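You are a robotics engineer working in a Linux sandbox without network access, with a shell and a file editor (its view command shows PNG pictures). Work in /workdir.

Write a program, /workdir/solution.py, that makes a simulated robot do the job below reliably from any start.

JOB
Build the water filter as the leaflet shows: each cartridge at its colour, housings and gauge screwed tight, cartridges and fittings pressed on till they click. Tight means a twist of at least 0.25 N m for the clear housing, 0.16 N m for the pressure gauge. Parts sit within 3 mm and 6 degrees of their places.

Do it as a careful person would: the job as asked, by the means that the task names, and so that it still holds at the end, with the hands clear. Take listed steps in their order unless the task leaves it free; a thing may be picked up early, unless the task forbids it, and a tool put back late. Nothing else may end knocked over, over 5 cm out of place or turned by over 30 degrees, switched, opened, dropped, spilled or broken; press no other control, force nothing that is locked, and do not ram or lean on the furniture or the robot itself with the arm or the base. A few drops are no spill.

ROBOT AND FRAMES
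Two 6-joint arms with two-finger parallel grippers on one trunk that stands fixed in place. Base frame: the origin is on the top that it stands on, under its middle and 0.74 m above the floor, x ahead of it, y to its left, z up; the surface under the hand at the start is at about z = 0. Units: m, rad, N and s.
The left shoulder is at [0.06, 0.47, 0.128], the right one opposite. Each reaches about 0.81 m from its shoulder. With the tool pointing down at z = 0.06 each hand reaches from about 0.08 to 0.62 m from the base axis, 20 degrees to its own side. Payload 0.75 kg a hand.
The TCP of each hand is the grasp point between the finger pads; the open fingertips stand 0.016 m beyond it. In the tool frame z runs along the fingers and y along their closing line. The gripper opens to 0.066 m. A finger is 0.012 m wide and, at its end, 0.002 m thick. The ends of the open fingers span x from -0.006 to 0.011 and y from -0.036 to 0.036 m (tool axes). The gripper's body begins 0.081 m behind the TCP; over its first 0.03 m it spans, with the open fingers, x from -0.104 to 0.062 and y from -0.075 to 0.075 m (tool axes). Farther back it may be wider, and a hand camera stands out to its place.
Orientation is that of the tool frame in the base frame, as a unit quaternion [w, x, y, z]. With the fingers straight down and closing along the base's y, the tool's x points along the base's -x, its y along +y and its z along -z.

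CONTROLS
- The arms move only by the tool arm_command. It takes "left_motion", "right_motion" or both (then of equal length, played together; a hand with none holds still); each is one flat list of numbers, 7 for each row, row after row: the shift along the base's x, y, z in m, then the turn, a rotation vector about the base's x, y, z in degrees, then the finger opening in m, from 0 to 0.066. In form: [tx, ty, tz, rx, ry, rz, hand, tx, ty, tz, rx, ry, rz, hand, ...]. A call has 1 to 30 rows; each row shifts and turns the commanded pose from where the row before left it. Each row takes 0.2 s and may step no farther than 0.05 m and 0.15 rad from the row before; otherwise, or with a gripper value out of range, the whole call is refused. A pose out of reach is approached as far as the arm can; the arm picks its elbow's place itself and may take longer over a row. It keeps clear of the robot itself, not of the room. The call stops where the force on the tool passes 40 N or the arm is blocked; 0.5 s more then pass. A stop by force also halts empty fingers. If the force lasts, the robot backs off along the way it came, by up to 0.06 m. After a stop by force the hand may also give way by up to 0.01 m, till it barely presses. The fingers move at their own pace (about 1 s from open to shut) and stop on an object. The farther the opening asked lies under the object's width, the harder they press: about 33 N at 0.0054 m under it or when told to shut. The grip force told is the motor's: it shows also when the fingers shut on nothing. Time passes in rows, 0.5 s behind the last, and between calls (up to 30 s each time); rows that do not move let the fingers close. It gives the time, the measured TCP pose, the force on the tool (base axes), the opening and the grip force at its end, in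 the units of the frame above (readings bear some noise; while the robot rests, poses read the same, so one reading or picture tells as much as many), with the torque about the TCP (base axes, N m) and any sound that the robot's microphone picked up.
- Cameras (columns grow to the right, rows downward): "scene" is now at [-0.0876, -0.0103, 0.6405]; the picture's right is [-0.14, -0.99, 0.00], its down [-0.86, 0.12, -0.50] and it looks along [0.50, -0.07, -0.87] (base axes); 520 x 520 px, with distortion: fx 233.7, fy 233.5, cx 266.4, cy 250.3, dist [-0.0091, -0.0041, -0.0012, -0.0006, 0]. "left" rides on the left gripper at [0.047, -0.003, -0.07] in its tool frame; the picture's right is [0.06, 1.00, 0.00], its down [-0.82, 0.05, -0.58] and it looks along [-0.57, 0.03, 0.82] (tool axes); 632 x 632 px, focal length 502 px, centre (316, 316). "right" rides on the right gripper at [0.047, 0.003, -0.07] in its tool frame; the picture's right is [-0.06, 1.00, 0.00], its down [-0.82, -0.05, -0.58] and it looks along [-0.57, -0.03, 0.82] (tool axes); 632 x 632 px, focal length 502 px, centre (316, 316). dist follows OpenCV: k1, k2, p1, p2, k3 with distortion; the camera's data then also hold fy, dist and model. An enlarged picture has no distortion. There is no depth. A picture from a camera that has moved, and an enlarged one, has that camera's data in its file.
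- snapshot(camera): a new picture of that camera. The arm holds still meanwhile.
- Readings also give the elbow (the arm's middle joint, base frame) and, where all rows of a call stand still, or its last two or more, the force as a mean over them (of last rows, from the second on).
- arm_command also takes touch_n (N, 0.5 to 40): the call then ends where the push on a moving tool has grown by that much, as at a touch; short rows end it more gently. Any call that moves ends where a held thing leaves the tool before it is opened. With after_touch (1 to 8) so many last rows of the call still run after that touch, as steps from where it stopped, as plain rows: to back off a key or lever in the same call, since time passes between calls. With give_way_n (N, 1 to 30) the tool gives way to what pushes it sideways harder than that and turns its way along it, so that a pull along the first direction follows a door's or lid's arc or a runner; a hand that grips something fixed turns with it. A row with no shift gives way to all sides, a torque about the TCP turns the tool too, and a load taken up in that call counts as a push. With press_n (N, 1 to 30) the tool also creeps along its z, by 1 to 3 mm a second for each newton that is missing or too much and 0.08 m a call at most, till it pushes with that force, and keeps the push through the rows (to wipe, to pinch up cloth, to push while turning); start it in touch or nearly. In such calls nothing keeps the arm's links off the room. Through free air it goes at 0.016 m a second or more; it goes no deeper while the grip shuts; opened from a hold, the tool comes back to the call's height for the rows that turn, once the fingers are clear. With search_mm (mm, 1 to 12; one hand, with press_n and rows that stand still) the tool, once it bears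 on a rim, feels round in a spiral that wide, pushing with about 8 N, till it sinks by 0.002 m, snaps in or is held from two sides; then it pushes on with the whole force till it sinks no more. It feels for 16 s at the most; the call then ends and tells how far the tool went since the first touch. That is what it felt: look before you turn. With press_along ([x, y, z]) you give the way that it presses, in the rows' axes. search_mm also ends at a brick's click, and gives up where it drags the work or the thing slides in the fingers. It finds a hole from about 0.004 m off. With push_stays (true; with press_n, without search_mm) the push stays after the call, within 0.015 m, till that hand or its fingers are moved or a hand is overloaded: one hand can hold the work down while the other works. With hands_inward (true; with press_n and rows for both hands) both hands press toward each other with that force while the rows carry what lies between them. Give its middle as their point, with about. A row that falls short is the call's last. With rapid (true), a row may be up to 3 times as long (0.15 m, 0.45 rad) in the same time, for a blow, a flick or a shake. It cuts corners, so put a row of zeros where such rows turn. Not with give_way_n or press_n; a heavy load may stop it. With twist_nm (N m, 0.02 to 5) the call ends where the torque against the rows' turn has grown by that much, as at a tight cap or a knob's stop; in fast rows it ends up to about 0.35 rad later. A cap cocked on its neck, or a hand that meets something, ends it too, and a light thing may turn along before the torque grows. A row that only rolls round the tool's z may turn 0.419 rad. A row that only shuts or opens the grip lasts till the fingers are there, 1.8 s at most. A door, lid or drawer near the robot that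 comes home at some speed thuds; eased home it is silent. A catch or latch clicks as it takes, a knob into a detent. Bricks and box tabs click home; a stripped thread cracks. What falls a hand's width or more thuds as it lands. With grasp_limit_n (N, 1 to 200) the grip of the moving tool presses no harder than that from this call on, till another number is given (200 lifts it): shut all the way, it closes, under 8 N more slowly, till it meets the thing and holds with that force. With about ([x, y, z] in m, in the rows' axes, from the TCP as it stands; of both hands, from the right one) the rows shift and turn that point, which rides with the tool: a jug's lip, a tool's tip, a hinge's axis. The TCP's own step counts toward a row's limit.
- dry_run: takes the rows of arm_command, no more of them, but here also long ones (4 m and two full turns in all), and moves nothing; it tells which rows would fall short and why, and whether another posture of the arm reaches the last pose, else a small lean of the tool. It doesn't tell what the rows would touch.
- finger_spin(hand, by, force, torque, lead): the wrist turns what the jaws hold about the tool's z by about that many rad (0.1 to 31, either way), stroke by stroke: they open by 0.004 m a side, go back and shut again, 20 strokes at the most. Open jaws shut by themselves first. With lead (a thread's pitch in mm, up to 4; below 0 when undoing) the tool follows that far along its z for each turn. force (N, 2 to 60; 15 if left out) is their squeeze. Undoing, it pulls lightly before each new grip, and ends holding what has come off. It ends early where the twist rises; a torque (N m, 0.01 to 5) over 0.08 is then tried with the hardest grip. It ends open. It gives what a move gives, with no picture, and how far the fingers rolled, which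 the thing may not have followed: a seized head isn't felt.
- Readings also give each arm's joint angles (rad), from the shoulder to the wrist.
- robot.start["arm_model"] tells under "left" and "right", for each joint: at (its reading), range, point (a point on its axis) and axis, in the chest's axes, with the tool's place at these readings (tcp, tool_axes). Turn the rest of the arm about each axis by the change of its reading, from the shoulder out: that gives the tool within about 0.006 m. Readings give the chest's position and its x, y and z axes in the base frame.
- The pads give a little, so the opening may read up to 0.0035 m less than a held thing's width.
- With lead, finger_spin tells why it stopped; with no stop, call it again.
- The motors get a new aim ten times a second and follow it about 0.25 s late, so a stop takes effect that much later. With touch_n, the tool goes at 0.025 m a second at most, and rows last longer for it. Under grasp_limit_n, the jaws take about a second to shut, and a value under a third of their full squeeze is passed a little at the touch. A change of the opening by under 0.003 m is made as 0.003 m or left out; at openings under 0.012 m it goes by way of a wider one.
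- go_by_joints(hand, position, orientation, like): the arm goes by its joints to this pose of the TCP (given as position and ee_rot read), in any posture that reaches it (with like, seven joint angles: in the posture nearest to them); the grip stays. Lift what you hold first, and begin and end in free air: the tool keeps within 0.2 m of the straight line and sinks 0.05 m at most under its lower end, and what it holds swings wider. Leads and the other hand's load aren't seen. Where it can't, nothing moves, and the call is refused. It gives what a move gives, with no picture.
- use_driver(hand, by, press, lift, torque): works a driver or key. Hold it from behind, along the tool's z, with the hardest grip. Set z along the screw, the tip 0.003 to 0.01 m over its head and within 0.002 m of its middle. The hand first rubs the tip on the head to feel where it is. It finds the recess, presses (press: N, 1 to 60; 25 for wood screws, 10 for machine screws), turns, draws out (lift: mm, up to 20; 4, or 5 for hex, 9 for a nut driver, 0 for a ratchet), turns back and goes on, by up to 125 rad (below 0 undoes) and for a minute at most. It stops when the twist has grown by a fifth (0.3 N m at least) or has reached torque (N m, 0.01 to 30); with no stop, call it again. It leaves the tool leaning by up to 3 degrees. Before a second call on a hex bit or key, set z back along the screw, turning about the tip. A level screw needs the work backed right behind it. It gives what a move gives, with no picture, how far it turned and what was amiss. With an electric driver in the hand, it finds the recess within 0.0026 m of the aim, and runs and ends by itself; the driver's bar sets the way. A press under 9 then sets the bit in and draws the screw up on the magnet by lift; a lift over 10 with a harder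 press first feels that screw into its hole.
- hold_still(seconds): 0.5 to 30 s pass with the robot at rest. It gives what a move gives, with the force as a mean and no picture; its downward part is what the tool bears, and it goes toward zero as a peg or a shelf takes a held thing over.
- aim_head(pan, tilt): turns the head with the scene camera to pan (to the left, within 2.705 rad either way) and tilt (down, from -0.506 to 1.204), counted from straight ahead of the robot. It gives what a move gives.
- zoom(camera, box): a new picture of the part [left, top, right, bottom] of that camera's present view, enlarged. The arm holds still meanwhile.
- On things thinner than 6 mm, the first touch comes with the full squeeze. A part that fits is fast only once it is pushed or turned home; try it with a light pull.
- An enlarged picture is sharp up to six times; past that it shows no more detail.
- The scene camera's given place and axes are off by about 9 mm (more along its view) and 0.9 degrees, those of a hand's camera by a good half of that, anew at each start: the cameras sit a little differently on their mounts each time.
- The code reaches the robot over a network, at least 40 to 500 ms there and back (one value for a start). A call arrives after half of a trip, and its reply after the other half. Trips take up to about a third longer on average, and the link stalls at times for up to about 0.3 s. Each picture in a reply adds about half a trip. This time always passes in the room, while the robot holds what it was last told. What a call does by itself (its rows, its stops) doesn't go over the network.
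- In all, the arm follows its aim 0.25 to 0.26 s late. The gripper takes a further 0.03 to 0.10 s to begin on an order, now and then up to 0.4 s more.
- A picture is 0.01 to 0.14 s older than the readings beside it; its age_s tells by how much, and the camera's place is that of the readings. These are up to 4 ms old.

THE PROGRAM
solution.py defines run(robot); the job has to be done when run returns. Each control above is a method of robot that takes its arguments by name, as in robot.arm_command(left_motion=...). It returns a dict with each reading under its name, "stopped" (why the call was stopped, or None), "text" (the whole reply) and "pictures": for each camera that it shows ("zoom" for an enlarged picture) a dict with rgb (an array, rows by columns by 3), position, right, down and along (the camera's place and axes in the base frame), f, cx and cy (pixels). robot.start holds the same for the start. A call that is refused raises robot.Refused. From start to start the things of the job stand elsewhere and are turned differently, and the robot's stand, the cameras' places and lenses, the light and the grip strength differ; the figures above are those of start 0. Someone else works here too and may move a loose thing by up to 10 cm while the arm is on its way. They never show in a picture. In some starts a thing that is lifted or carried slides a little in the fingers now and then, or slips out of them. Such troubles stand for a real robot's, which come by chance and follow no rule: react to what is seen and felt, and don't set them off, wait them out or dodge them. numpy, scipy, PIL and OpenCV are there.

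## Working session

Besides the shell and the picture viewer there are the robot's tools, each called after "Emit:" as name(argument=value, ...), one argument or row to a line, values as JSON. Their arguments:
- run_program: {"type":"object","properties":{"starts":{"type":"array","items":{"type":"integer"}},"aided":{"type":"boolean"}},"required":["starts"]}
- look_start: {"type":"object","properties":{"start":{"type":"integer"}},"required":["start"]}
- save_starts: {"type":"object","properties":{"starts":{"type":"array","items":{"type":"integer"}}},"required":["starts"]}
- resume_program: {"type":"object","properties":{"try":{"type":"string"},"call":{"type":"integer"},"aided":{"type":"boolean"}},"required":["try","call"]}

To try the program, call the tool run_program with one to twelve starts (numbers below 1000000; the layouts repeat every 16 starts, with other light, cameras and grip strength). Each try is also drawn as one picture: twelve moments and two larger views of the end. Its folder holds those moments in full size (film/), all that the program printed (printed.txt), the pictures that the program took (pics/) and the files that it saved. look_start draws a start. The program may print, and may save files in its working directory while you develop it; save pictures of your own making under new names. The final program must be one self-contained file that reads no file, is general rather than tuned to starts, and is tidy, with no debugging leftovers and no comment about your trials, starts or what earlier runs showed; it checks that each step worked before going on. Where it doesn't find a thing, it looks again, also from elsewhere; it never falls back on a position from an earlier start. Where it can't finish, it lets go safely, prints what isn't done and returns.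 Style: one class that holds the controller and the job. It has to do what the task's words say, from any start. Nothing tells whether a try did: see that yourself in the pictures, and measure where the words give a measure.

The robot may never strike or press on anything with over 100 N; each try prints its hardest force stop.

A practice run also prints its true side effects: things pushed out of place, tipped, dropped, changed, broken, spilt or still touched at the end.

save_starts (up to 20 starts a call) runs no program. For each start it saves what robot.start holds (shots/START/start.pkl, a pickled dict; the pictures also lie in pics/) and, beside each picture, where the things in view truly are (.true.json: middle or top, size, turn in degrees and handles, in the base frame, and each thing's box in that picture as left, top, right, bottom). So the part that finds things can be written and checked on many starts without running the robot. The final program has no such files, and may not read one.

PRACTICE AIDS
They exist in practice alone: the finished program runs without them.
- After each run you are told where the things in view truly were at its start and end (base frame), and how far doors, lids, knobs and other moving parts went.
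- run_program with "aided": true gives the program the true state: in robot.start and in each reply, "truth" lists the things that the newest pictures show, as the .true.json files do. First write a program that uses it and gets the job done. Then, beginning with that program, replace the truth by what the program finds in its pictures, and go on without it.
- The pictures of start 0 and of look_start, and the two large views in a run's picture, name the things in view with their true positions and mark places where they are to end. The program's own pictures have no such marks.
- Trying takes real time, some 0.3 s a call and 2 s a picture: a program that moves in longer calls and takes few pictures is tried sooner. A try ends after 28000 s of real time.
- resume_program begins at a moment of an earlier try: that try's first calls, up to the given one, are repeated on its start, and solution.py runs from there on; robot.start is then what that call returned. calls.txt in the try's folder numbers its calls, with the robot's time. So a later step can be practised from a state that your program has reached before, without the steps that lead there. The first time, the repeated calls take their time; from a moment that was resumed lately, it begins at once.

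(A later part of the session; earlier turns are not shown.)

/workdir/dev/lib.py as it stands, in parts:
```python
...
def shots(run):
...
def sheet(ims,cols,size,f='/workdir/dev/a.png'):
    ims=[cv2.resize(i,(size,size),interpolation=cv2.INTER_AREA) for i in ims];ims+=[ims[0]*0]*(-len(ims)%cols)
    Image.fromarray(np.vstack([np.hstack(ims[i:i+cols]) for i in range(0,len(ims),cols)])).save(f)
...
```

```bash
cd /workdir; cat src/e_seeing.py src/f_planning.py
```

```text
    # ------------------------------------------------------------ seeing with the hands

    @staticmethod
    def camera_pose(arm, view, errors):
        """Where a hand's camera truly was, given the errors of the joints, its mount and the arm's stand."""
        true = SimpleNamespace(side=arm.side, stand=nudged(arm.told.stand, errors[2]))
        return forward(true, view.joints + errors[0]) @ nudged(view.mount, errors[1])

    def look(self, arm):
        """A view from the hand at rest, with the fingers masked out."""
        self.wait(arm, 2)
        view = make_view(self.call('snapshot', camera=arm.hand)['pictures'][arm.hand], arm.wood)
        arm.wood = view.wood
        view.joints, view.mount = inverse(arm.told, self.read(arm)), inv(self.read(arm)) @ view.T
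        view.T = self.camera_pose(arm, view, arm.errors)
        fingers = np.zeros_like(view.open)
        for side in (-1, 1):
            points = finger_points(self.width(arm), side, 9)
            cover(fingers, project(view, place(self.tool(arm), points[points[:, 2] > -0.045])))
        view.open = 1 - cv2.dilate(fingers, np.ones((15, 15), 'u1'))
        return view

    def look_at(self, arm, target, yaw, tilt, height):
        """A view of the target with the TCP at this height, or None where the hand cannot safely go."""
        T = tool_pose(target, bearing(arm, target) + rad(yaw), rad(tilt))
        eye, along = place(T, np.array([0.047, 0, -0.07]))[0], T[:3, :3] @ [-0.57, 0, 0.82]
        T = shifted(T, target - eye - along * (2 * target[2] - eye[2] - height) / along[2])
        if reaches(arm, T) and norm(T[:2, 3]) > 0.17 and self.clearance(arm, T, hand_points(WIDEST)) > 0.028:
            arm.opening = WIDEST
            self.travel(arm, T)
            return self.look(arm)
        return None

    def register(self, view, shift, tilt):
        """Where the base shows in a view whose camera is only roughly placed, and how well it does."""
        T, _ = search(view, BASE, self.base, [2.5 * shift, 2.5 * shift, 0, 0, 0, 2 * tilt])
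        T = refine(view, BASE, T, [shift] * 3 + [tilt] * 3, widths=(14, 10, 6, 4, 2))
        return T, edge_score(view, edges_of(view, BASE, T), T, 1)

    def adjust(self, arm, views):
        """Fits an arm's errors so that all its views show the base at one place; gives each view's misfit."""
        spreads = np.array([[0.02, 0.01, 0.01, 0.04, 0.04, 0.04], [0.005] * 3 + [0.008] * 3,
                            [0.02, 0.02, 0.005, 0.005, 0.005, 0.03]])
        stack = SimpleNamespace(joints=np.array([v.joints for v in views]), mount=views[0].mount)

        def misfits(errors):
            return [misfit(view, view.matches, self.base, camera)
                    for view, camera in zip(views, self.camera_pose(arm, stack, errors))]

        x = (arm.errors / spreads).ravel()
        for scale in (20, 0.7):
            x = least_squares(lambda x: np.concatenate([x, *misfits(x.reshape(3, 6) * spreads)]),
                              x, loss='soft_l1', f_scale=scale, max_nfev=15).x
        arm.errors = x.reshape(3, 6) * spreads
        arm.stand = nudged(arm.told.stand, arm.errors[2])
        for view in views:
            view.T = self.camera_pose(arm, view, arm.errors)
        return np.array([np.median(abs(m)) for m in misfits(arm.errors)])

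    def calibrate(self, arm):
        """Views the base from several sides to learn where the arm's tool and camera truly are."""
        views = []
        for offset, yaw, tilt, height in [(0, 0, 0, 0.26), (0.15, -120, 0, 0.22), (0.05, -65, 0, 0.22), (0.05, -40, 20, 0.21),
                                          (0, 0, 25, 0.21), (0.1, 10, -22, 0.22), (0.05, 45, 15, 0.22),
                                          (0.07, 80, 0, 0.22), (0.15, 120, 0, 0.22)]:
            view = self.look_at(arm, origin(self.base) + [0, -offset * arm.side, 0.04], yaw, tilt, height)
            if view is None:
                continue
            T, quality = self.register(view, 0.02, 0.05)
            if quality > 0.35:
                view.matches = match(view, BASE, T, 2)
                views.append(view)
                if len(views) == 1:
                    self.adjust(arm, views)
        while len(views) >= 3:
            self.adjust(arm, views)
            for view in views:
                view.matches = match(view, BASE, self.base, 2)
            self.adjust(arm, views)
            qualities = [edge_score(view, edges_of(view, BASE, self.base), self.base, 1) for view in views]
            if min(qualities) > 0.35:
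                return
            views.pop(int(np.argmin(qualities)))
        raise Setback(f'the {arm.hand} camera does not see the base well enough')

    def base_in(self, view):
        """The base as this view has it, which takes up what the calibration leaves."""
        others = self.shapes()
        T = refine(view, BASE, self.base, [0.002, 0.002, 0.0003, 0.001, 0.001, 0.005], others=others, widths=(8, 5, 3, 2))
        if edge_score(view, edges_of(view, BASE, T, others), T, 1) < 0.25:
            raise Setback('the base is not where it was')
        return T

    # ------------------------------------------------------------ seeing from the head

    def scene_view(self, box):
        view = make_view(self.call('zoom', camera='scene', box=[float(edge) for edge in box])['pictures']['zoom'])
        view.T = self.scene_fix @ view.T
        return view

    def find_base(self):
        """Finds the base, which from then on fixes the frame, and the leaflet."""
        for pan, tilt in [(0, 1.05), (0.15, 0.95), (-0.15, 1.15)]:
            self.call('aim_head', pan=pan, tilt=tilt)
            wide = make_view(self.call('snapshot', camera='scene')['pictures']['scene'])
            self.base = self.search_base(wide)
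            middle = project(wide, origin(self.base) + 0.04 * Z)[0]
            view = self.scene_view([*middle - 0.29 * wide.f, *middle + 0.29 * wide.f])
            seen, quality = self.register(view, 0.008, 0.016)
            if quality > 0.4:
                break
        else:
            raise Setback('the base is not in sight')
        self.base = spun(pose(origin(seen) * [1, 1, 0]), heading(seen[:3, 0]))
        self.scene_fix = self.base @ inv(seen)
        wide.T = self.scene_fix @ wide.T
        corners = project(wide, np.array([[0.2, 0.57, 0], [0.2, -0.57, 0], [0.7, 0, 0.13], [-0.02, 0, 0]]))
        (left, _), (right, _), (_, top), (_, bottom) = corners.clip(0, len(wide.open))
        self.tiles = [[x, top, x + bottom - top, bottom] for x in (left, right - bottom + top)]
        view = self.scene_view(self.tiles[0])
        poses = nudged(self.base, grid(np.arange(0.1, 0.3, 0.003), np.arange(-0.05, 0.25, 0.003), *[[0]] * 4))
        self.leaflet = poses[colour_score(view, LEAFLET, poses).argmax()]

    @staticmethod
    def search_base(view):
        poses = nudged(np.eye(4), grid(np.arange(0.1, 0.6, 0.01), np.arange(-0.3, 0.3, 0.01), [0], [0], [0],
                                       rad(np.arange(-30, 31, 6))))
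        return search(view, BASE, poses[colour_score(view, BASE, poses).argmax()], [0.02, 0.02, 0, 0, 0, 0.08])[0]

    def missing(self):
        return [kind for kind in PARTS
                if sum(p.kind == kind for p in self.parts) < sum(step.kind == kind for step in STEPS)]

    def still_there(self, part, views):
        """Whether a view shows the part at its place, or none could show it."""
        others = self.shapes(part)
        shares = [pick(view, view.open, project(view, place(part.T, edges_of(view, part.model, part.T, others)[0])))[1].sum()
                  / len(edges_of(view, part.model, part.T)[0]) for view in views]
        view = views[int(np.argmax(shares))]
        return max(shares) < 0.4 or search(view, part.model, part.T, [0.01, 0.01, 0, 0, 0, 0], others=others)[1] > 0.25

    def detect(self, views):
        """Adds the missing parts that these views show."""
        bodies = [place(self.base, grid([-0.07, 0.07], [-0.19, 0.19], [0, 0.033])), *map(skin, moved(self.base, BASE.shape))]
        spots = grid(np.arange(-0.03, 0.7, 0.005), np.arange(-0.56, 0.56, 0.005), [0]).reshape(146, -1, 3)
        for view in views:
            explain(view, bodies, ('white', 'grey'))
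            explain(view, map(skin, np.vstack([MAST[:2], self.shapes()])))
        for kind in self.missing():
            model = PARTS[kind]
            places = spots + REST_HEIGHT * Z * (kind == 'ring')
            places[self.gaps(spots + 0.02 * Z) < 0.008] = np.nan
            found = [item for view in views for item in spot(view, model, places, 5, self.shapes())]
            for T, quality in sorted(found, key=lambda item: -item[1]):
                if quality > 0.3 and kind in self.missing() and all(norm((T - p.T)[:2, 3]) > 0.025 for p in self.parts):
                    self.parts.append(SimpleNamespace(kind=kind, model=model, T=T, seat=None, done=False))
                    for view in views:
                        explain(view, map(skin, moved(T, model.shape)))

    def look_over(self, target):
        """A view of a place on the top from whichever hand gets there."""
        for arm, (yaw, tilt) in itertools.product(sorted(self.arms, key=lambda arm: arm.side * target[1]),
                                                  [(0, -15), (0, 5), (60, -15), (-60, -15)]):
            if not arm.parked or all(other.parked for other in self.arms):
                view = self.look_at(arm, target, yaw, tilt, 0.24)
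                if view:
                    return view
        return None

    def survey(self):
        """Brings the places of the loose parts up to date; what the head does not see well, the hands look for."""
        self.park_all()
        views = [self.scene_view(box) for box in self.tiles]
        self.parts = [part for part in self.parts if part.seat or self.still_there(part, views)]
        known = len(self.parts)
        self.detect(views)
        for part in self.parts[known:]:
            view = None if part.model.round else self.look_over(origin(part.T) + part.model.skin.mean(0) * Z)
            if view:
                self.parts = self.others(part)
                self.detect([view])
                self.park_all()
        eye = origin(views[0].T) * [1, 1, 0]
        hidden = [origin(p.T) + 0.15 * (origin(p.T) - eye) for p in self.parts if p.model.skin[:, 2].max() > 0.05]
        for target in hidden + list(grid([0.12, 0.3, 0.48], [-0.38, -0.14, 0.14, 0.38], [0])):
            view = self.missing() and self.look_over(target)
            if view:
                self.detect([view])
                self.park_all()

    # ------------------------------------------------------------ seeing a part from close by

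    def around(self, part):
        return np.vstack([self.shapes(part), moved(self.base, BASE.shape)])

    def locate(self, view, part):
        """Finds a standing part near its known place."""
        others, spin = self.around(part), 0 if part.model.round else 1
        T, quality = search(view, part.model, part.T, [0.014, 0.014, 0, 0, 0, 0.25 * spin], others=others)
        if quality < 0.2:
            self.parts = self.others(part)
            raise Setback(f'the {part.kind} is not where it was')
        if part.kind == 'ring':
            part.T = fit_ring(view, [T], [0.003, 0.003, 0.0005, 0.005, 0.005, 0])[0]
        else:
            part.T = refine(view, part.model, T, [0.003, 0.003, 0.0002, 0, 0, 0.05 * spin], others=others)

    def check_hold(self, arm, view):
        """Finds how the load lies in the fingers now."""
        part, tool = arm.load, self.tool(arm)
        T, spin = tool @ arm.hold, 0 if part.model.round else 1
        if part.kind == 'ring':
            T, quality = fit_ring(view, [T], [0.003, 0.003, 0.003, 0.1, 0.1, 0])
        else:
            ahead = np.cross(tool[:3, 1], T[:3, 2])
            frame = pose(origin(backed(tool, -0.008)), np.c_[ahead, np.cross(T[:3, 2], ahead), T[:3, 2]])
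            T, quality = search(view, part.model, T, [0.004, 0.001, 0.01, 0, 0.07, 0.12 * spin], frame)
            T = refine(view, part.model, T, [0.002, 0.0007, 0.003, 0.003, 0.03, 0.05 * spin], frame)
        if quality < 0.15:
            raise Setback(f'the {part.kind} does not lie in the fingers as it should')
        arm.hold, part.T = inv(tool) @ T, T

    def inspect(self, arm, part):
        """Looks at a part on its seat; gives its pose in the seat's frame."""
        view = self.look(arm)
        home, spin = self.base_in(view) @ part.seat.T, 0 if part.model.round else 1
        if part.kind == 'ring':
            starts = nudged(home, [[0, 0, 0.01, 0, 0, 0], [0] * 6, [0, 0, 0.02, 0, 0, 0],
                                   *[[0, 0, 0.012, *tilt] for tilt in circle(0.35, count=6)]])
            T, quality = fit_ring(view, starts, [0.001, 0.001, 0.005, 0.1, 0.1, 0])
        else:
            others = self.around(part)
            T, quality = search(view, part.model, shifted(home, 0.005 * Z), [0.001, 0.001, 0.009, 0, 0, 0.4 * spin], others=others)
            T = refine(view, part.model, T, [0.0002, 0.0002, 0.005, 0.003, 0.003, 0.05 * spin], others=others)
        if quality < 0.15:
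            self.parts = self.others(part)
            raise Setback(f'the {part.kind} is not on its seat')
        part.T = self.base @ part.seat.T @ inv(home) @ T
        return inv(home) @ T

    # ------------------------------------------------------------ planning

    def shapes(self, *skipped):
        return np.vstack([np.zeros((0, 9))] + [moved(part.T, part.model.shape) for part in self.others(*skipped)])

    def others(self, *skipped):
        return [part for part in self.parts if not any(part is other for other in skipped)]

    def gaps(self, points, *skipped):
        """Each point's distance from the room and its things, up to 0.03 m; the top and the plate may be come close to."""
        flat = points.reshape(-1, 3)
        x, y, z = place(inv(self.leaflet), flat).T
        board = np.max([0.8 * (LEAFLET_SLOPE * z - x), -y - 0.03, y - LEAFLET_WIDTH], 0)
        gap = np.min([z + 0.013, SILL - x, board, gap_to_box(flat, shifted(self.base, -0.013 * Z), PLATE)], 0).clip(None, 0.03)
        for shape in [MAST, *(moved(arm.stand, TURRET) for arm in self.arms), *np.split(moved(self.base, BASE.shape), [3, 6, 9]),
                      *(moved(part.T, part.model.shape) for part in self.others(*skipped))]:
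            ends, margin = shape[:, :6].reshape(-1, 3), shape[:, 6:8].max() + 0.03
            near = np.flatnonzero(z < ends[:, 2].max() + 0.035)
            near = near[((flat[near] > ends.min(0) - margin) & (flat[near] < ends.max(0) + margin)).all(1)]
            gap[near] = np.minimum(gap[near], gap_to_shape(flat[near], shape))
        return gap.reshape(points.shape[:-1])

    def clearance(self, arm, poses, points, *skipped):
        """For each tool pose, how near these points of the tool and the arm's links come to anything."""
        elbow = elbow_of(arm, inverse(arm, poses))
        links = np.concatenate([np.linspace((origin(arm.stand) + elbow) / 2, elbow, 2, axis=-2),
                                np.linspace(elbow, wrist_of(poses), 6, axis=-2)], -2)
        links = [links + 0.035 * way for way in (-Z, X, -X, Y, -Y)]
        return self.gaps(np.concatenate([place(poses, points), *links], -2), *skipped).min(-1)

    def travel(self, arm, goal):
        """Goes to the goal by the shortest of several ways that keeps the arm and its load clear."""
        start, q = self.tool(arm), self.joints(arm)
        points = hand_points(max(arm.opening, self.width(arm)))
        if arm.load:
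            points = np.vstack([points, place(arm.hold, arm.load.model.skin)])

        def rising(T, height):
            return [drawn_in(arm, shifted(T, rise * Z)) for rise in np.linspace(0, height - T[2, 3], 4)[1:] if rise > 0.002]

        def route(height, detour):
            up, down = rising(start, height), [*rising(goal, height)[::-1], goal]
            middle = forward(arm, (inverse(arm, [start, *up][-1]) + inverse(arm, down[0])) / 2)
            legs = [up, [drawn_in(arm, shifted(middle, detour)), down[0]], down[1:]]
            poses = forward(arm, joint_path(arm, q, sum(legs, []), 0.018))
            way = np.r_[0, np.cumsum(norm(np.diff(origin(poses), axis=0), axis=1))]
            gap = self.clearance(arm, poses, points, arm.load)
            lack = (np.minimum(np.minimum(gap[0] + 0.15 * way, gap[-1] + 0.15 * (way[-1] - way)), 0.03) - gap).max()
            barred = gap.min() < min(gap[0], gap[-1], 0.006) - 0.002 or not reaches(arm, poses[len(poses) // 2])
            return way[-1] + 30 * lack + 10 * barred, legs

        heights = np.arange(min(start[2, 3], goal[2, 3]), 0.37, 0.03)
        cost, legs = min((route(height, 0 * Z) for height in heights), key=lambda item: item[0])
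        if cost > 10:
            cost, legs = min((route(height, detour) for height in heights[::2] for detour in circle(0.09, 0.03)),
                             key=lambda item: item[0])
        if cost > 10 or not reaches(arm, goal):
            raise Setback(f'the {arm.hand} arm has no clear way')
        for leg in filter(None, legs):
            self.move(arm, *leg)

    def park_all(self):
        for arm in self.arms:
            if not arm.parked:
                self.travel(arm, self.parking(arm))
                arm.parked = True

    @staticmethod
    def parking(arm):
        return tool_pose([0.24, -0.5 * arm.side, 0.27], 0)

    def burdens(self, arm, part, grasps, opening, standoffs, lift):
        """What each tool pose at a part costs, with its way in and out and a lift; infinite where it is barred."""
        way = np.array([backed(grasps, share * standoffs[:, None]) for share in (0, 0.5, 1)])
        able = reaches(arm, way[::2]).all(0) & reaches(arm, shifted(grasps, lift * Z))
        way = way[:, able]
        gap = self.clearance(arm, way, hand_points(opening), part).min(0)
        costs = np.full(able.shape, np.inf)
        costs[able] = np.where(gap > 0.002, (ramp(gap, 0.016, 0) * 3.2) ** 2 + 0.4 * ramp(stretch(arm, way[0]), 0.57, 0.6)
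                               + 0.06 * inverse(arm, way[0])[:, 5] ** 2, np.inf)
        return costs

    def grasp_costs(self, arm, part, T, lift=0.015):
        """The cost of every grasp of a part that stands at T, by grip and yaw."""
        return self.burdens(arm, part, T @ part.model.grasps, part.model.opening, part.model.standoffs, lift)

    @staticmethod
    def pairings(model, taking, giving):
        """Costs by grip, yaw of the grasp, and the part's turn from taking to giving."""
        tilts = np.degrees(model.tilts)
        own = np.where(model.fits, ((tilts / 16) ** 2 + 0.1 * (tilts < 0) + 0.5 * model.ranks)[:, None], np.inf)
        return np.stack([own + taking + np.roll(giving, -k, 1) for k in range(len(YAWS))], -1)

    def free_spots(self, part):
        """Places on the top in front of or beside the base with room all round."""
        spots = grid(np.arange(0.1, self.base[0, 3] + 0.07, 0.04), np.arange(-0.36, 0.37, 0.04), [0])
        room = self.gaps(spots[:, None] + np.vstack([circle(r, 0.018, 12) for r in (0.01, 0.04)]), part).min(1)
        return spots[(room > 0.015) & (gap_to_box(spots, self.base, PLATE) > 0.06)]

    def plan(self, seat):
        """The best next carry toward filling the seat: straight to it, or to a spot where the part can be taken anew."""
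        parts = [part for part in self.parts if part.kind == seat.kind and not part.seat]
        if not parts:
            raise Setback(f'no loose {seat.kind} is in sight')
        model, T, plans = parts[0].model, self.base @ seat.T, []
        lift = seat.entry + HOVER
        if seat.kind == 'ring':
            T, lift = shifted(T, (seat.entry + 0.008) * Z), HOVER - 0.008
        steep = np.where(abs(model.tilts) > model.steepest, np.inf, 0)[:, None]
        giving = [self.grasp_costs(arm, parts[0], T, lift) + steep for arm in self.arms]
        takers = [(part, arm, self.grasp_costs(arm, part, part.T)) for part in parts for arm in self.arms]

        def offer(part, arm, costs, target, seat):
            grip, yaw, spin = np.unravel_index(costs.argmin(), costs.shape)
            plans.append(SimpleNamespace(cost=costs.min(), part=part, arm=arm, seat=seat, target=spun(target, YAWS[spin]),
                                         grasp=model.grasps[grip, yaw], standoff=model.standoffs[grip]))

        keyed = 0 if model.round else np.where(YAWS == 0, 0, np.inf)
        for part, arm, taking in takers:
            offer(part, arm, self.pairings(model, taking, giving[arm.side > 0]) + keyed, T, seat)
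        if min(plan.cost for plan in plans) > RELAY_COST + 1 and seat.kind != 'ring':
            takers = sorted(takers, key=lambda item: self.pairings(model, item[2], np.zeros_like(item[2])).min())[:2]
            for spot in sorted(self.free_spots(parts[0]), key=lambda spot: norm(spot - origin(T)))[:30]:
                there = [self.grasp_costs(arm, takers[0][0], pose(spot)) for arm in self.arms]
                onward = np.min([self.pairings(model, b, a).min((0, 1)) for a, b in zip(there, giving)], 0)
                for part, arm, taking in takers:
                    costs = self.pairings(model, taking, there[arm.side > 0]) + (onward.min() if model.round else onward)
                    offer(part, arm, costs + RELAY_COST, pose(spot), None)
        best = min(plans, key=lambda plan: plan.cost)
        if np.isinf(best.cost):
            raise Setback(f'no grasp brings the {seat.kind} to its place')
        return best

    def plan_turning(self, part):
        """The arm, the upright grasp and the pose to come from for screwing a part that stands on its thread."""
        options = []
        for arm, tips, tilt in itertools.product(self.arms, THREADS[part.kind].tips, rad([0, 2, 4, 6])):
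            yaw = bearing(arm, origin(part.T))
            grasp = backed(tool_pose(origin(part.T) + (tips + 0.008) * Z, yaw, tilt), TIP - 0.008)
            standoff = part.model.skin[:, 2].max() - tips + 0.024
            starts = backed(tool_pose(origin(grasp), yaw, rad(np.arange(0, 41, 8))), standoff)
            sweep = self.gaps(place(spun(grasp, YAWS), hand_points(part.model.width + 0.008)), part).min()
            if reaches(arm, grasp) and reaches(arm, starts).any() and sweep > 0:
                cost = np.degrees(tilt) - 10 * tips + 3 * ramp(sweep, 0.008, 0) + stretch(arm, grasp)
                options.append((cost, arm, inv(part.T) @ grasp, inv(part.T) @ starts[reaches(arm, starts).argmax()]))
        if not options:
            raise Setback(f'no hand can turn the {part.kind}')
        return min(options, key=lambda option: option[0])[1:]

    def plan_push(self, part, point, opening, yaw_costs=0):
        """The arm and the tool pose that put the fingertips on this point from above."""
        tilts = TILTS[:7, None]
        poses = backed(tool_pose(point, YAWS, tilts), TIP)
        costs = np.array([self.burdens(arm, part, shifted(poses, 0.02 * Z), opening, np.full(len(tilts), 0.04), 0)
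                          + (tilts / 0.2) ** 2 + yaw_costs for arm in self.arms])
        if np.isinf(costs.min()):
            raise Setback(f'no hand can push the {part.kind} home')
        side, tilt, yaw = np.unravel_index(costs.argmin(), costs.shape)
        return self.arms[side], poses[tilt, yaw]
```

```bash
cd /workdir; cat src/g_job.py dev/harness.py dev/mk.sh dev/lib.py; ls runs dev
```

```text
    # ------------------------------------------------------------ handling

    def close_in(self, arm, start, goal):
        """Goes from start to goal in ever slower stages; gives the error that is left."""
        way = forward(arm, joint_path(arm, inverse(arm, start), [goal], 0.001))
        self.move(arm, way[len(way) // 8], way[-min(17, len(way) // 2)])
        self.move(arm, way[-5], step=0.006)
        return self.settle(arm, goal)

    def approach(self, arm, part, grasp, start):
        """Brings the open fingers round a part by sight; grasp and start are tool poses in the part's frame."""
        arm.opening = part.model.opening
        for _ in range(3):
            self.travel(arm, drawn_in(arm, part.T @ start))
            before = origin(part.T)
            self.locate(self.look(arm), part)
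            if norm(origin(part.T) - before) < 0.008:
                break
        if norm(self.close_in(arm, drawn_in(arm, part.T @ start), part.T @ grasp)) > 0.005:
            self.move(arm, drawn_in(arm, part.T @ start))
            raise Setback(f'the fingers did not get round the {part.kind}')

    def holds(self, arm):
        return -0.005 < self.width(arm) - arm.load.model.width < 0.004 and self.width(arm) > 0.003

    def take(self, arm, part, grasp, standoff):
        self.approach(arm, part, grasp, backed(grasp, standoff))
        self.fingers(arm, 0)
        arm.load, arm.hold = part, inv(self.tool(arm)) @ part.T
        arm.hold[1, 3] += inv(grasp)[1, 3] - arm.hold[1, 3]
        if not self.holds(arm):
            raise Setback(f'the fingers missed the {part.kind}')
        self.move(arm, drawn_in(arm, shifted(self.tool(arm), 0.015 * Z)), step=0.008)

    def carry(self, arm, target, height):
        """Brings the load to this height over the target and looks at it there; gives the view."""
        self.travel(arm, drawn_in(arm, shifted(target, height * Z) @ inv(arm.hold)))
        view = self.look(arm)
        if not self.holds(arm):
            raise Setback(f'the {arm.load.kind} has left the fingers')
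        self.check_hold(arm, view)
        return view

    def lower(self, arm, target, height, tolerance=0.001):
        """Lowers the load till its foot is at this height over the target; gives the error that is left."""
        goal = shifted(target, height * Z) @ inv(arm.hold)
        if self.tool(arm)[2, 3] > goal[2, 3] + 0.009:
            self.move(arm, shifted(goal, 0.004 * Z), step=0.006)
        return self.settle(arm, goal, tolerance)

    def release(self, arm, standoff, opening=None):
        part = arm.load
        part.T, arm.load = self.tool(arm) @ arm.hold, None
        grasp = self.tool(arm)
        self.fingers(arm, opening or part.model.opening)
        self.move(arm, drawn_in(arm, backed(grasp, 0.015)), step=0.006)
        self.move(arm, drawn_in(arm, backed(grasp, standoff)))

    def put_down(self, arm, target, standoff):
        part = arm.load
        self.carry(arm, target, HOVER)
        self.lower(arm, target, 0.001)
        self.release(arm, standoff)
        part.T = target

    # ------------------------------------------------------------ mounting

    def mount(self, arm, seat, target, standoff):
        """Sets the load on its seat, pressing it home unless it has a thread."""
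        part = arm.load
        view = self.carry(arm, target, seat.entry + HOVER)
        target = self.base_in(view) @ inv(self.base) @ target
        clicked = False
        if seat.kind == 'ring':
            self.hook_ring(arm, shifted(target, seat.entry * Z))
        else:
            self.lower(arm, target, seat.entry + 0.003)
            if seat.kind == 'housing':
                if self.lower(arm, target, seat.entry - 0.012, tolerance=0.01)[2] > 0.006:
                    self.press(arm, 6, search_mm=6)
                self.lower(arm, target, 0.018)
            clicked = self.press(arm, 8 if seat.kind in THREADS else 22, search_mm=4)
        part.seat = seat
        self.release(arm, standoff, 0.015 if seat.kind == 'ring' else None)
        part.clicked = clicked
        self.judge(arm, part)

    def hook_ring(self, arm, target):
        """Dips the ring's far side behind the socket, whose top is the target, and draws the ring back over it."""
        pads = place(target @ inv(arm.hold), 0.013 * Z)[0]
        far = (origin(target) - pads) * [1, 1, 0] / norm((origin(target) - pads)[:2])
        target = nudged(target, [0, 0, 0, *np.cross(Z, far) * 0.13])
        tips = place(target @ inv(arm.hold), hand_points(self.width(arm)))[:, 2].min()
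        height = max(target[2, 3] + 0.001 - tips, -0.003)
        self.lower(arm, shifted(target, 0.003 * far), height + 0.005, tolerance=0.0006)
        self.lower(arm, shifted(target, 0.003 * far), height, tolerance=0.0008)
        self.lower(arm, shifted(target, -0.0002 * far), height, tolerance=0.0006)

    def judge(self, arm, part):
        """Looks at a part on its seat and notes whether it is finished."""
        T = self.inspect(arm, part)
        if part.kind == 'ring':
            part.done = T[2, 3] < 0.002 and lean(T) < rad(4)
        else:
            part.done = part.clicked and T[2, 3] < 0.004

    def push_home(self, part):
        """Pushes a part down its seat with the fingertips."""
        home = self.base @ part.seat.T
        if part.kind == 'ring':
            across = 4 * np.cos(YAWS - heading(part.T[:3, 2])) ** 2
            opening, force, top = 0.047, 4, place(part.T, part.model.skin)[:, 2].max()
            arm, goal = self.plan_push(part, origin(home) + 0.008 * Z, opening, across)
            start = backed(goal, 0.06)
        else:
            opening, force = 0.004, 24
            arm, goal = self.plan_push(part, origin(part.T) + (part.model.skin[:, 2].max() + 0.002) * Z, opening)
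            start = backed(goal, 0.05)
        arm.opening = opening
        self.travel(arm, start)
        self.close_in(arm, start, goal)
        part.clicked |= self.press(arm, force)
        self.move(arm, backed(goal, 0.015), step=0.006)
        arm.opening = part.model.opening
        self.move(arm, start)
        self.judge(arm, part)

    def screw(self, part):
        """Turns a part down its thread till the twist asked for is reached."""
        thread = THREADS[part.kind]
        arm, grasp, start = self.plan_turning(part)
        self.approach(arm, part, grasp, start)
        for _ in range(3):
            reply = self.call('finger_spin', hand=arm.hand, by=22, force=30, torque=thread.torque, lead=thread.lead)
            self.forget_aim(arm)
            part.clicked = 'torque asked for' in (reply['stopped'] or '')
            if reply['stopped']:
                break
        self.move(arm, part.T @ grasp)
        self.move(arm, drawn_in(arm, part.T @ start))
        self.judge(arm, part)

    # ------------------------------------------------------------ the job

    def advance(self, seat):
        """Does the next thing that the seat needs."""
        part = next((part for part in self.parts if part.seat is seat), None)
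        if part:
            self.park_all()
            (self.screw if part.kind in THREADS else self.push_home)(part)
            return
        self.survey()
        plan = self.plan(seat)
        self.take(plan.arm, plan.part, plan.grasp, plan.standoff)
        if plan.seat:
            self.mount(plan.arm, seat, plan.target, plan.standoff)
        else:
            self.put_down(plan.arm, plan.target, plan.standoff)

    def filled(self, seat):
        return any(part.seat is seat and part.done for part in self.parts)

    def free_hands(self):
        """Sets down whatever a hand still holds."""
        for arm in self.arms:
            if arm.load and self.holds(arm):
                spots = spun(pose(self.free_spots(arm.load))[:, None], YAWS)
                costs = self.burdens(arm, arm.load, spots @ inv(arm.hold), arm.load.model.opening, np.full(len(spots), 0.06), HOVER)
                target = spots[np.unravel_index(costs.argmin(), costs.shape)]
                self.travel(arm, shifted(target, HOVER * Z) @ inv(arm.hold))
                self.lower(arm, target, 0.001)
                self.release(arm, 0.06)
            elif arm.load:
                part = arm.load
                self.release(arm, 0.05)
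                self.parts = self.others(part)

    def fill(self, seat):
        for _ in range(4):
            if self.filled(seat):
                return True
            try:
                self.free_hands()
                self.advance(seat)
            except Setback as setback:
                print(f'{seat.kind}: {setback}')
        return self.filled(seat)

    def prepare(self):
        for arm in self.arms:
            self.move(arm, shifted(self.tool(arm), max(0.26 - self.tool(arm)[2, 3], 0) * Z), self.parking(arm))
            arm.parked = True
        self.find_base()
        self.detect([self.scene_view(box) for box in self.tiles])
        for arm in self.arms:
            self.calibrate(arm)
            self.park_all()
        self.parts = []

    def build(self):
        self.prepare()
        for seat in STEPS:
            if not self.fill(seat):
                print('not done:', seat.kind)
        self.free_hands()
        self.park_all()


def run(robot):
    FilterBuilder(robot).build()


import pickle, time, traceback, os, copy
np.set_printoptions(precision=4, suppress=True, linewidth=150)
class Recorder:
    def __init__(s, robot): s._r = robot; s.log = []; s.start = robot.start; s.Refused = robot.Refused; s.log.append(('start', {}, s.pack(robot.start))); s.truth = robot.start.get('truth')
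    def pack(s, r):
        d = dict(r); d['pictures'] = {c: dict(p, rgb=cv2.imencode('.png', p['rgb'])[1]) for c, p in r.get('pictures', {}).items()}; return d
    def __getattr__(s, name):
        def f(**kw):
            try: r = getattr(s._r, name)(**kw)
            except s.Refused as e: s.log.append((name, kw, str(e))); raise
            s.log.append((name, kw, s.pack(r)))
            if r.get('pictures'): s.truth = r.get('truth')
            h = [l for l in r['text'].split('\n') if l.startswith(('heard', 'stopped', 'fingers rolled')) or 'first touch' in l or 'out of reach' in l]
            if h: LOG('   ', name[:4], '|'.join(x.replace('stopped in row', 'row').replace('tool went since the first touch', 'went')[:95] for x in h))
            return r
        return f
_TR = open('trace.txt', 'w'); _S = SimpleNamespace(rec=None, states={}, off=0)
def LOG(*a): print(len(_S.rec.log) - 1 + _S.off, *a, file=_TR, flush=True)
_NAME = {'gauge': 'pressure gauge', 'knob': 'blue knob', 'wheel': 'yellow month wheel', 'elbow': 'inlet elbow', 'ring': 'red seal ring', 'housing': 'clear housing', 'spout': 'swan neck spout'}
def mm(v): return '[' + ' '.join('%.1f' % (1000 * x) for x in v) + ']'
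def terr(b, part, T=None):
    T = part.T if T is None else T
    B = pose([min((.265, .315, .365), key=lambda x: abs(x - b.base[0, 3])), min((0, -.05), key=lambda y: abs(y - b.base[1, 3])), 0]); T = B @ inv(b.base) @ T
    c = place(T, np.array([{'elbow': .0075, 'spout': .0255}.get(part.kind, 0), 0, part.model.skin[:, 2].max() / 2 + .0003 * (part.kind == 'ring')]))[0]
    L = [t for t in _S.rec.truth or [] if t['name'] == _NAME.get(part.kind, part.kind)]
    if not L: return f'at{mm(c)} lean{np.degrees(lean(T)):.0f}'
    t = min(L, key=lambda t: norm(c - t['centre']))
    return f"err{mm(c - t['centre'])} lean{np.degrees(lean(T)):.0f}/{t.get('tilt')}" + ('' if part.model.round else f" dyaw{(np.degrees(heading(T[:3, 0])) - t['yaw'] + (180 if part.kind == 'spout' else 0)) % 360 - 180:.1f}")
def traced(name, fmt):
    f = getattr(FilterBuilder, name)
    def g(self, *a, **k):
        _S.q = []; r = f(self, *a, **k)
        try: LOG(' ', name, fmt(self, r, *a, **k), *['q%.2f' % q for q in _S.q[-1:]])
        except Exception as e: LOG(name, 'fmt failed', repr(e))
        return r
    setattr(FilterBuilder, name, g)
def _q(f):
    def g(*a, **k): r = f(*a, **k); _S.q.append(r[1]); return r
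    return g
_S.q = []; search = _q(search); fit_ring = _q(fit_ring)
traced('locate', lambda b, r, v, p: terr(b, p))
traced('check_hold', lambda b, r, a, v: terr(b, a.load) + f' w{b.width(a):.4f}')
traced('base_in', lambda b, r, v: mm(origin(r) - origin(b.base)))
traced('inspect', lambda b, r, a, p: f'rel{mm(origin(r))} ' + terr(b, p) + ('' if p.model.round else f' yaw{np.degrees(heading(r[:3, 0])):.1f}'))
traced('settle', lambda b, r, *a, **k: mm(r))
traced('plan', lambda b, p, s: f"{p.arm.hand} {s.kind} at {p.part.T[:2, 3].round(3)} tilt{np.degrees(np.pi - lean(p.grasp)):.0f} c{p.cost:.1f} {'seat' if p.seat else 'relay'}")
traced('calibrate', lambda b, r, a: f'{a.hand} {np.degrees(a.errors[0]).round(1)} {mm(a.errors[1, :3])} {mm(a.errors[2, :3])}')
traced('survey', lambda b, r: f'missing {b.missing()}')
_adv = FilterBuilder.advance
def _advance(self, seat):
    d = {k: v for k, v in self.__dict__.items() if k not in ('robot', 'reading', 'parts')}
    d['parts'] = [dict(vars(p), model=None, seat=None if p.seat is None else [s is p.seat for s in STEPS].index(True)) for p in self.parts]
    _S.states[len(_S.rec.log) - 1 + _S.off] = pickle.dumps(d)
    LOG('==', seat.kind, 't%.0f cpu%.0f' % (self.reading['t'], time.process_time()))
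    try: _adv(self, seat)
    except Setback as e: LOG('SETBACK', e); raise
FilterBuilder.advance = _advance
if 'RESUME' in globals():
    def _prepare(self):
        d = pickle.loads(pickle.load(open(f'/workdir/runs/{RESUME[0]}/states.pkl', 'rb'))[RESUME[1]]); _S.off = RESUME[1]
        d['parts'] = [SimpleNamespace(**dict(p, model=PARTS[p['kind']], seat=None if p['seat'] is None else STEPS[p['seat']])) for p in d['parts']]
        self.__dict__.update(d)
    FilterBuilder.prepare = _prepare
_run = run
def run(robot):
    _S.rec = rec = Recorder(robot); t = time.process_time()
    try: _run(rec)
    except Exception: print(traceback.format_exc()[-700:])
    finally: pickle.dump(rec.log, open('log.pkl', 'wb')); pickle.dump(_S.states, open('states.pkl', 'wb')); print('cpu %.0f' % (time.process_time() - t))
#!/bin/bash
# mk.sh [extra python lines]  -> dev solution with harness
cd /workdir; (cat src/*.py; echo; echo "$1"; cat dev/harness.py) > solution.py; python -c "import ast;ast.parse(open('/workdir/solution.py').read())" && wc -l solution.py
import sys,glob,pickle,time,re;sys.path.insert(0,'/workdir/dev')
exec(''.join(open(f).read() for f in sorted(glob.glob('/workdir/src/*.py'))))
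from PIL import Image
np.set_printoptions(precision=4,suppress=True,linewidth=170)
def unpack(r):
    if isinstance(r,str): return r
    d=dict(r);d['pictures']={c:dict(p,rgb=cv2.imdecode(p['rgb'],1)) for c,p in r['pictures'].items()};return d
def load(run): return pickle.load(open(glob.glob(f'/workdir/runs/{run}/log.pkl')[0],'rb'))
def readpose(d,h): return pose(d[h+'_position'],Rotation.from_quat(np.roll(d[h+'_ee_rot'],-1)).as_matrix())
def shots(run):
    st={};out=[]
    for i,(name,kw,r) in enumerate(load(run)):
        if isinstance(r,str): continue
        st.update(r)
        if name in('snapshot','zoom'):
            p=list(unpack(r)['pictures'].values())[0];h=kw['camera']
            out.append(SimpleNamespace(i=i,name=name,h=h,pic=p,truth=r.get('truth'),st=dict(st),read=readpose(st,h) if h!='scene' else None))
    return out
def dots(im,px,col=(255,0,255),k=1,r=1):
    for u in px: cv2.circle(im,tuple(((u+.5)*k).clip(-9999,9999).astype(int).tolist()),r,col,-1)
def draw(im,view,m,T,col=(255,0,255),others=None,k=1,r=1): dots(im,project(view,place(T,edges_of(view,m,T,others)[0])),col,k,r)
def sheet(ims,cols,size,f='/workdir/dev/a.png'):
    ims=[cv2.resize(i,(size,size),interpolation=cv2.INTER_AREA) for i in ims];ims+=[ims[0]*0]*(-len(ims)%cols)
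    Image.fromarray(np.vstack([np.hstack(ims[i:i+cols]) for i in range(0,len(ims),cols)])).save(f)
def label(im,t): cv2.putText(im,t,(4,22),0,.75,(255,255,0),2);return im
def attach(P,shape):
    d=np.stack([abs(gap_to_shape(P,shape[j:j+1])) for j in range(len(shape))],1);j=d.argmin(1);s=shape[j]
    ax=s[:,3:6]-s[:,:3];t=((P-s[:,:3])*ax).sum(1)/(ax*ax).sum(1);u=P-s[:,:3]-t[:,None]*ax;r=norm(u,axis=1)
    return j,t,u/r[:,None],(s[:,8]>0)&(abs(r-s[:,8])<1e-4),d.min(1)<1e-4
def rebuild(at,shape):
    j,t,u,bore,on=at;s=shape[j];r=np.where(bore,s[:,8],s[:,6]+t*(s[:,7]-s[:,6]))
    return s[:,:3]+t[:,None]*(s[:,3:6]-s[:,:3])+r[:,None]*u

about_z=lambda a:about(Z,a)
wrap=lambda a:(a+np.pi)%(2*np.pi)-np.pi
dev:
D17.pkl
G.pkl
a.png
b.png
c.png
c2.pkl
cal1.py
cal17.pkl
cal2.py
cal3.py
cal4.py
cal5.py
col.py
core.py
edge.py
harness.py
hyst.py
hyst2.py
kin.py
lag.py
lib.py
lib0.py
lib1.py
lib2.py
lib3.py
m0.png
m1.png
meas.py
mk.sh
mont.py
o1.txt
o2.txt
t1.py
t10.py
t11.py
t12.py
t13.py
t14.py
t2.py
t3.py
t4.py
t5.py
t6.py
t7.py
t8.py
t9.py
t_000_left.png
t_000_right.png
t_078_right.png
t_081_right.png
t_083_right.png
t_086_right.png
t_088_right.png
t_091_right.png
t_093_right.png
t_095_right.png
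t_098_right.png
t_100_right.png
t_103_right.png
t_105_right.png
t_107_right.png
t_109_right.png
t_112_right.png
t_114_right.png
t_118_left.png
t_120_left.png
t_123_left.png
t_125_left.png
t_128_left.png
t_130_left.png
t_132_left.png
t_135_left.png
t_137_left.png
t_139_left.png
t_142_left.png
t_144_left.png
t_146_left.png
t_149_left.png
t_151_left.png
t_153_left.png
tab.py
tab.txt
test.py
tq.py
util.py

runs:
002_start1
003_start4
004_start4
005_start4
006_start14
006_start4
007_start4
008_start4
009_start4
010_start2
010_start4
010_start9
011_start4
012_start4
013_start4
014_start4
015_start4
016_start16
016_start17
016_start18
016_start19
016_start20
016_start21
016_start22
016_start23
017_start24
017_start26
017_start29
017_start30
017_start38
018_start2
018_start4
018_start7
```

```bash
cd /workdir; grep -n -A16 "== ring" runs/018_start2/trace.txt | head -60 | cut -c1-150; python - <<'E'
import sys;sys.path.insert(0,'dev')
from lib import *
S=shots('018_start2')
print([ (s.i,s.h[0]) for s in S if 170<s.i<330])
print([t for t in S[40].truth if 'ring' in t['name']][:1])
E
```

```text
54:197 == ring t430 cpu38
55-200   survey missing [] q0.26
56-200   plan left ring at [ 0.445 -0.012] tilt8 c3.6 seat
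57-203   locate err[-1.3 -4.7 -1.2] lean0/0 q1.00
58-208   settle [0.7 -0.9 1.5]
59-214   check_hold err[-1.1 -1.1 1.1] lean8/1 w0.0059 q0.92
60-214   base_in [-1.9 -2.4 -0.0]
61-218   settle [1.3 0.4 0.9]
62-219   settle [-0.2 -0.4 -0.3]
63-222   settle [-0.8 0.1 0.4]
64-227   base_in [-4.4 0.8 5.6]
65-227   inspect rel[-0.6 -4.8 8.7] err[-0.4 -3.5 -4.6] lean21/25 q1.00
66:227 == ring t468 cpu40
67-234   settle [0.6 -0.5 0.9]
68-239   base_in [-4.7 0.3 -0.1]
69-239   inspect rel[-3.9 -10.4 12.3] err[-0.3 -1.8 -2.1] lean29/31 q0.99
70:239 == ring t487 cpu41
71-246   settle [0.2 -0.7 2.6]
72-251   base_in [-1.6 -2.5 -0.3]
73-251   inspect rel[-3.0 -8.7 14.3] err[0.5 -0.2 -0.2] lean31/31 q1.00
74:251 == ring t507 cpu41
75-256   settle [-0.8 -0.1 -0.3]
76-261 SETBACK the base is not where it was
77:261 == ring t525 cpu42
78-263     arm_ row 3 (left hand): the force on the tool passed its limit at 40 N (the readings are from after 
79-263 SETBACK the left arm stopped: stopped in row 3 (left hand): the force on the tool passed its limit at 40 N (the readings are from after the sto
80:263 == ring t528 cpu42
81-271   survey missing [] q-0.23
82-271   plan right ring at [ 0.46  -0.083] tilt0 c3.1 seat
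83-275   locate err[1.1 -0.5 0.2] lean0/0 q1.00
84-278   settle [0.1 -0.2 0.1]
85-285   check_hold err[0.5 -0.2 2.7] lean2/0 w0.0061 q1.00
86-285 SETBACK the base is not where it was
87-291   settle [-0.5 0.8 2.1]
88:294 == ring t580 cpu48
89-298   survey missing [] q0.28
90-298   plan right ring at [ 0.475 -0.153] tilt0 c3.1 seat
91-302   locate err[0.7 -1.5 0.1] lean0/0 q1.00
92-307   settle [-0.4 -1.3 0.0]
93-314   check_hold err[-0.1 0.1 2.3] lean2/0 w0.0059 q1.00
94-314 SETBACK the base is not where it was
95-319   settle [-0.2 -0.2 1.4]
96:322 == ring t621 cpu50
97-325   survey missing [] q0.29
98-325   plan left ring at [0.099 0.081] tilt0 c3.1 seat
99-328   locate err[-1.8 -1.0 -5.8] lean0/0 q1.00
100-331   locate err[-1.4 0.8 -1.2] lean0/0 q1.00
101-336   settle [-1.3 -0.5 2.5]
102-342   check_hold err[-2.6 -1.2 1.0] lean10/2 w0.0059 q0.97
103-342 SETBACK the base is not where it was
104-347     arm_ row 2 (left hand): the force on the tool passed its limit at 41 N (the readings are from after 
105-351     arm_ row 2 (left hand): the force on the tool passed its limit at 44 N (the readings are from after 
106-355     arm_ row 2 (left hand): the force on the tool passed its limit at 48 N (the readings are from after 
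107-359     arm_ row 2 (left hand): the force on the tool passed its limit at 53 N (the readings are from after 
108-363     arm_ row 2 (left hand): the force on the tool passed its limit at 44 N (the readings are from after 
109-367     arm_ row 2 (left hand): the force on the tool passed its limit at 44 N (the readings are from after 
110-371     arm_ row 2 (left hand): the force on the tool passed its limit at 48 N (the readings are from after 
111-375     arm_ row 2 (left hand): the force on the tool passed its limit at 45 N (the readings are from after 
112-379     arm_ row 2 (left hand): the force on the tool passed its limit at 45 N (the readings are from after 
[(172, 'r'), (174, 's'), (175, 's'), (179, 'l'), (189, 'l'), (197, 'l'), (199, 's'), (200, 's'), (203, 'l'), (214, 'l'), (227, 'l'), (239, 'l'), (251, 'l'), (261, 'l'), (266, 's'), (267, 's'), (270, 'r'), (275, 'r'), (285, 'r'), (297, 's'), (298, 's'), (302, 'r'), (314, 'r'), (324, 's'), (325, 's'), (328, 'l')]
[{'name': 'red seal ring', 'centre': [0.449, -0.014, 0.015], 'size': [0.057, 0.057, 0.006], 'yaw': -78.0, 'tilt': 0, 'foot_top_z': [0.012, 0.018]}]
```

```bash
cd /workdir; python - <<'E'
import sys;sys.path.insert(0,'dev')
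from lib import *
S={s.i:s for s in shots('018_start2')}
sheet([S[i].pic['rgb'] for i in (203,214,227,285)],2,632)
E
ls runs/011_start4/pics | head -50 | tr '\n' ' '
```

```text
126_right.json 126_right.png 132_right.json 132_right.png 134_right.json 134_right.png 141_right.json 141_right.png 143_right.json 143_right.png 150_right.json 150_right.png 152_right.json 152_right.png 155_right.json 155_right.png 158_right.json 158_right.png 162_right.json 162_right.png 170_right.json 170_right.png 173_right.json 173_right.png 179_right.json 179_right.png 181_right.json 181_right.png 186_right.json 186_right.png 188_right.json 188_right.png 192_right.json 192_right.png 201_right.json 201_right.png 203_right.json 203_right.png 209_right.json 209_right.png 212_right.json 212_right.png 216_right.json 216_right.png 
```

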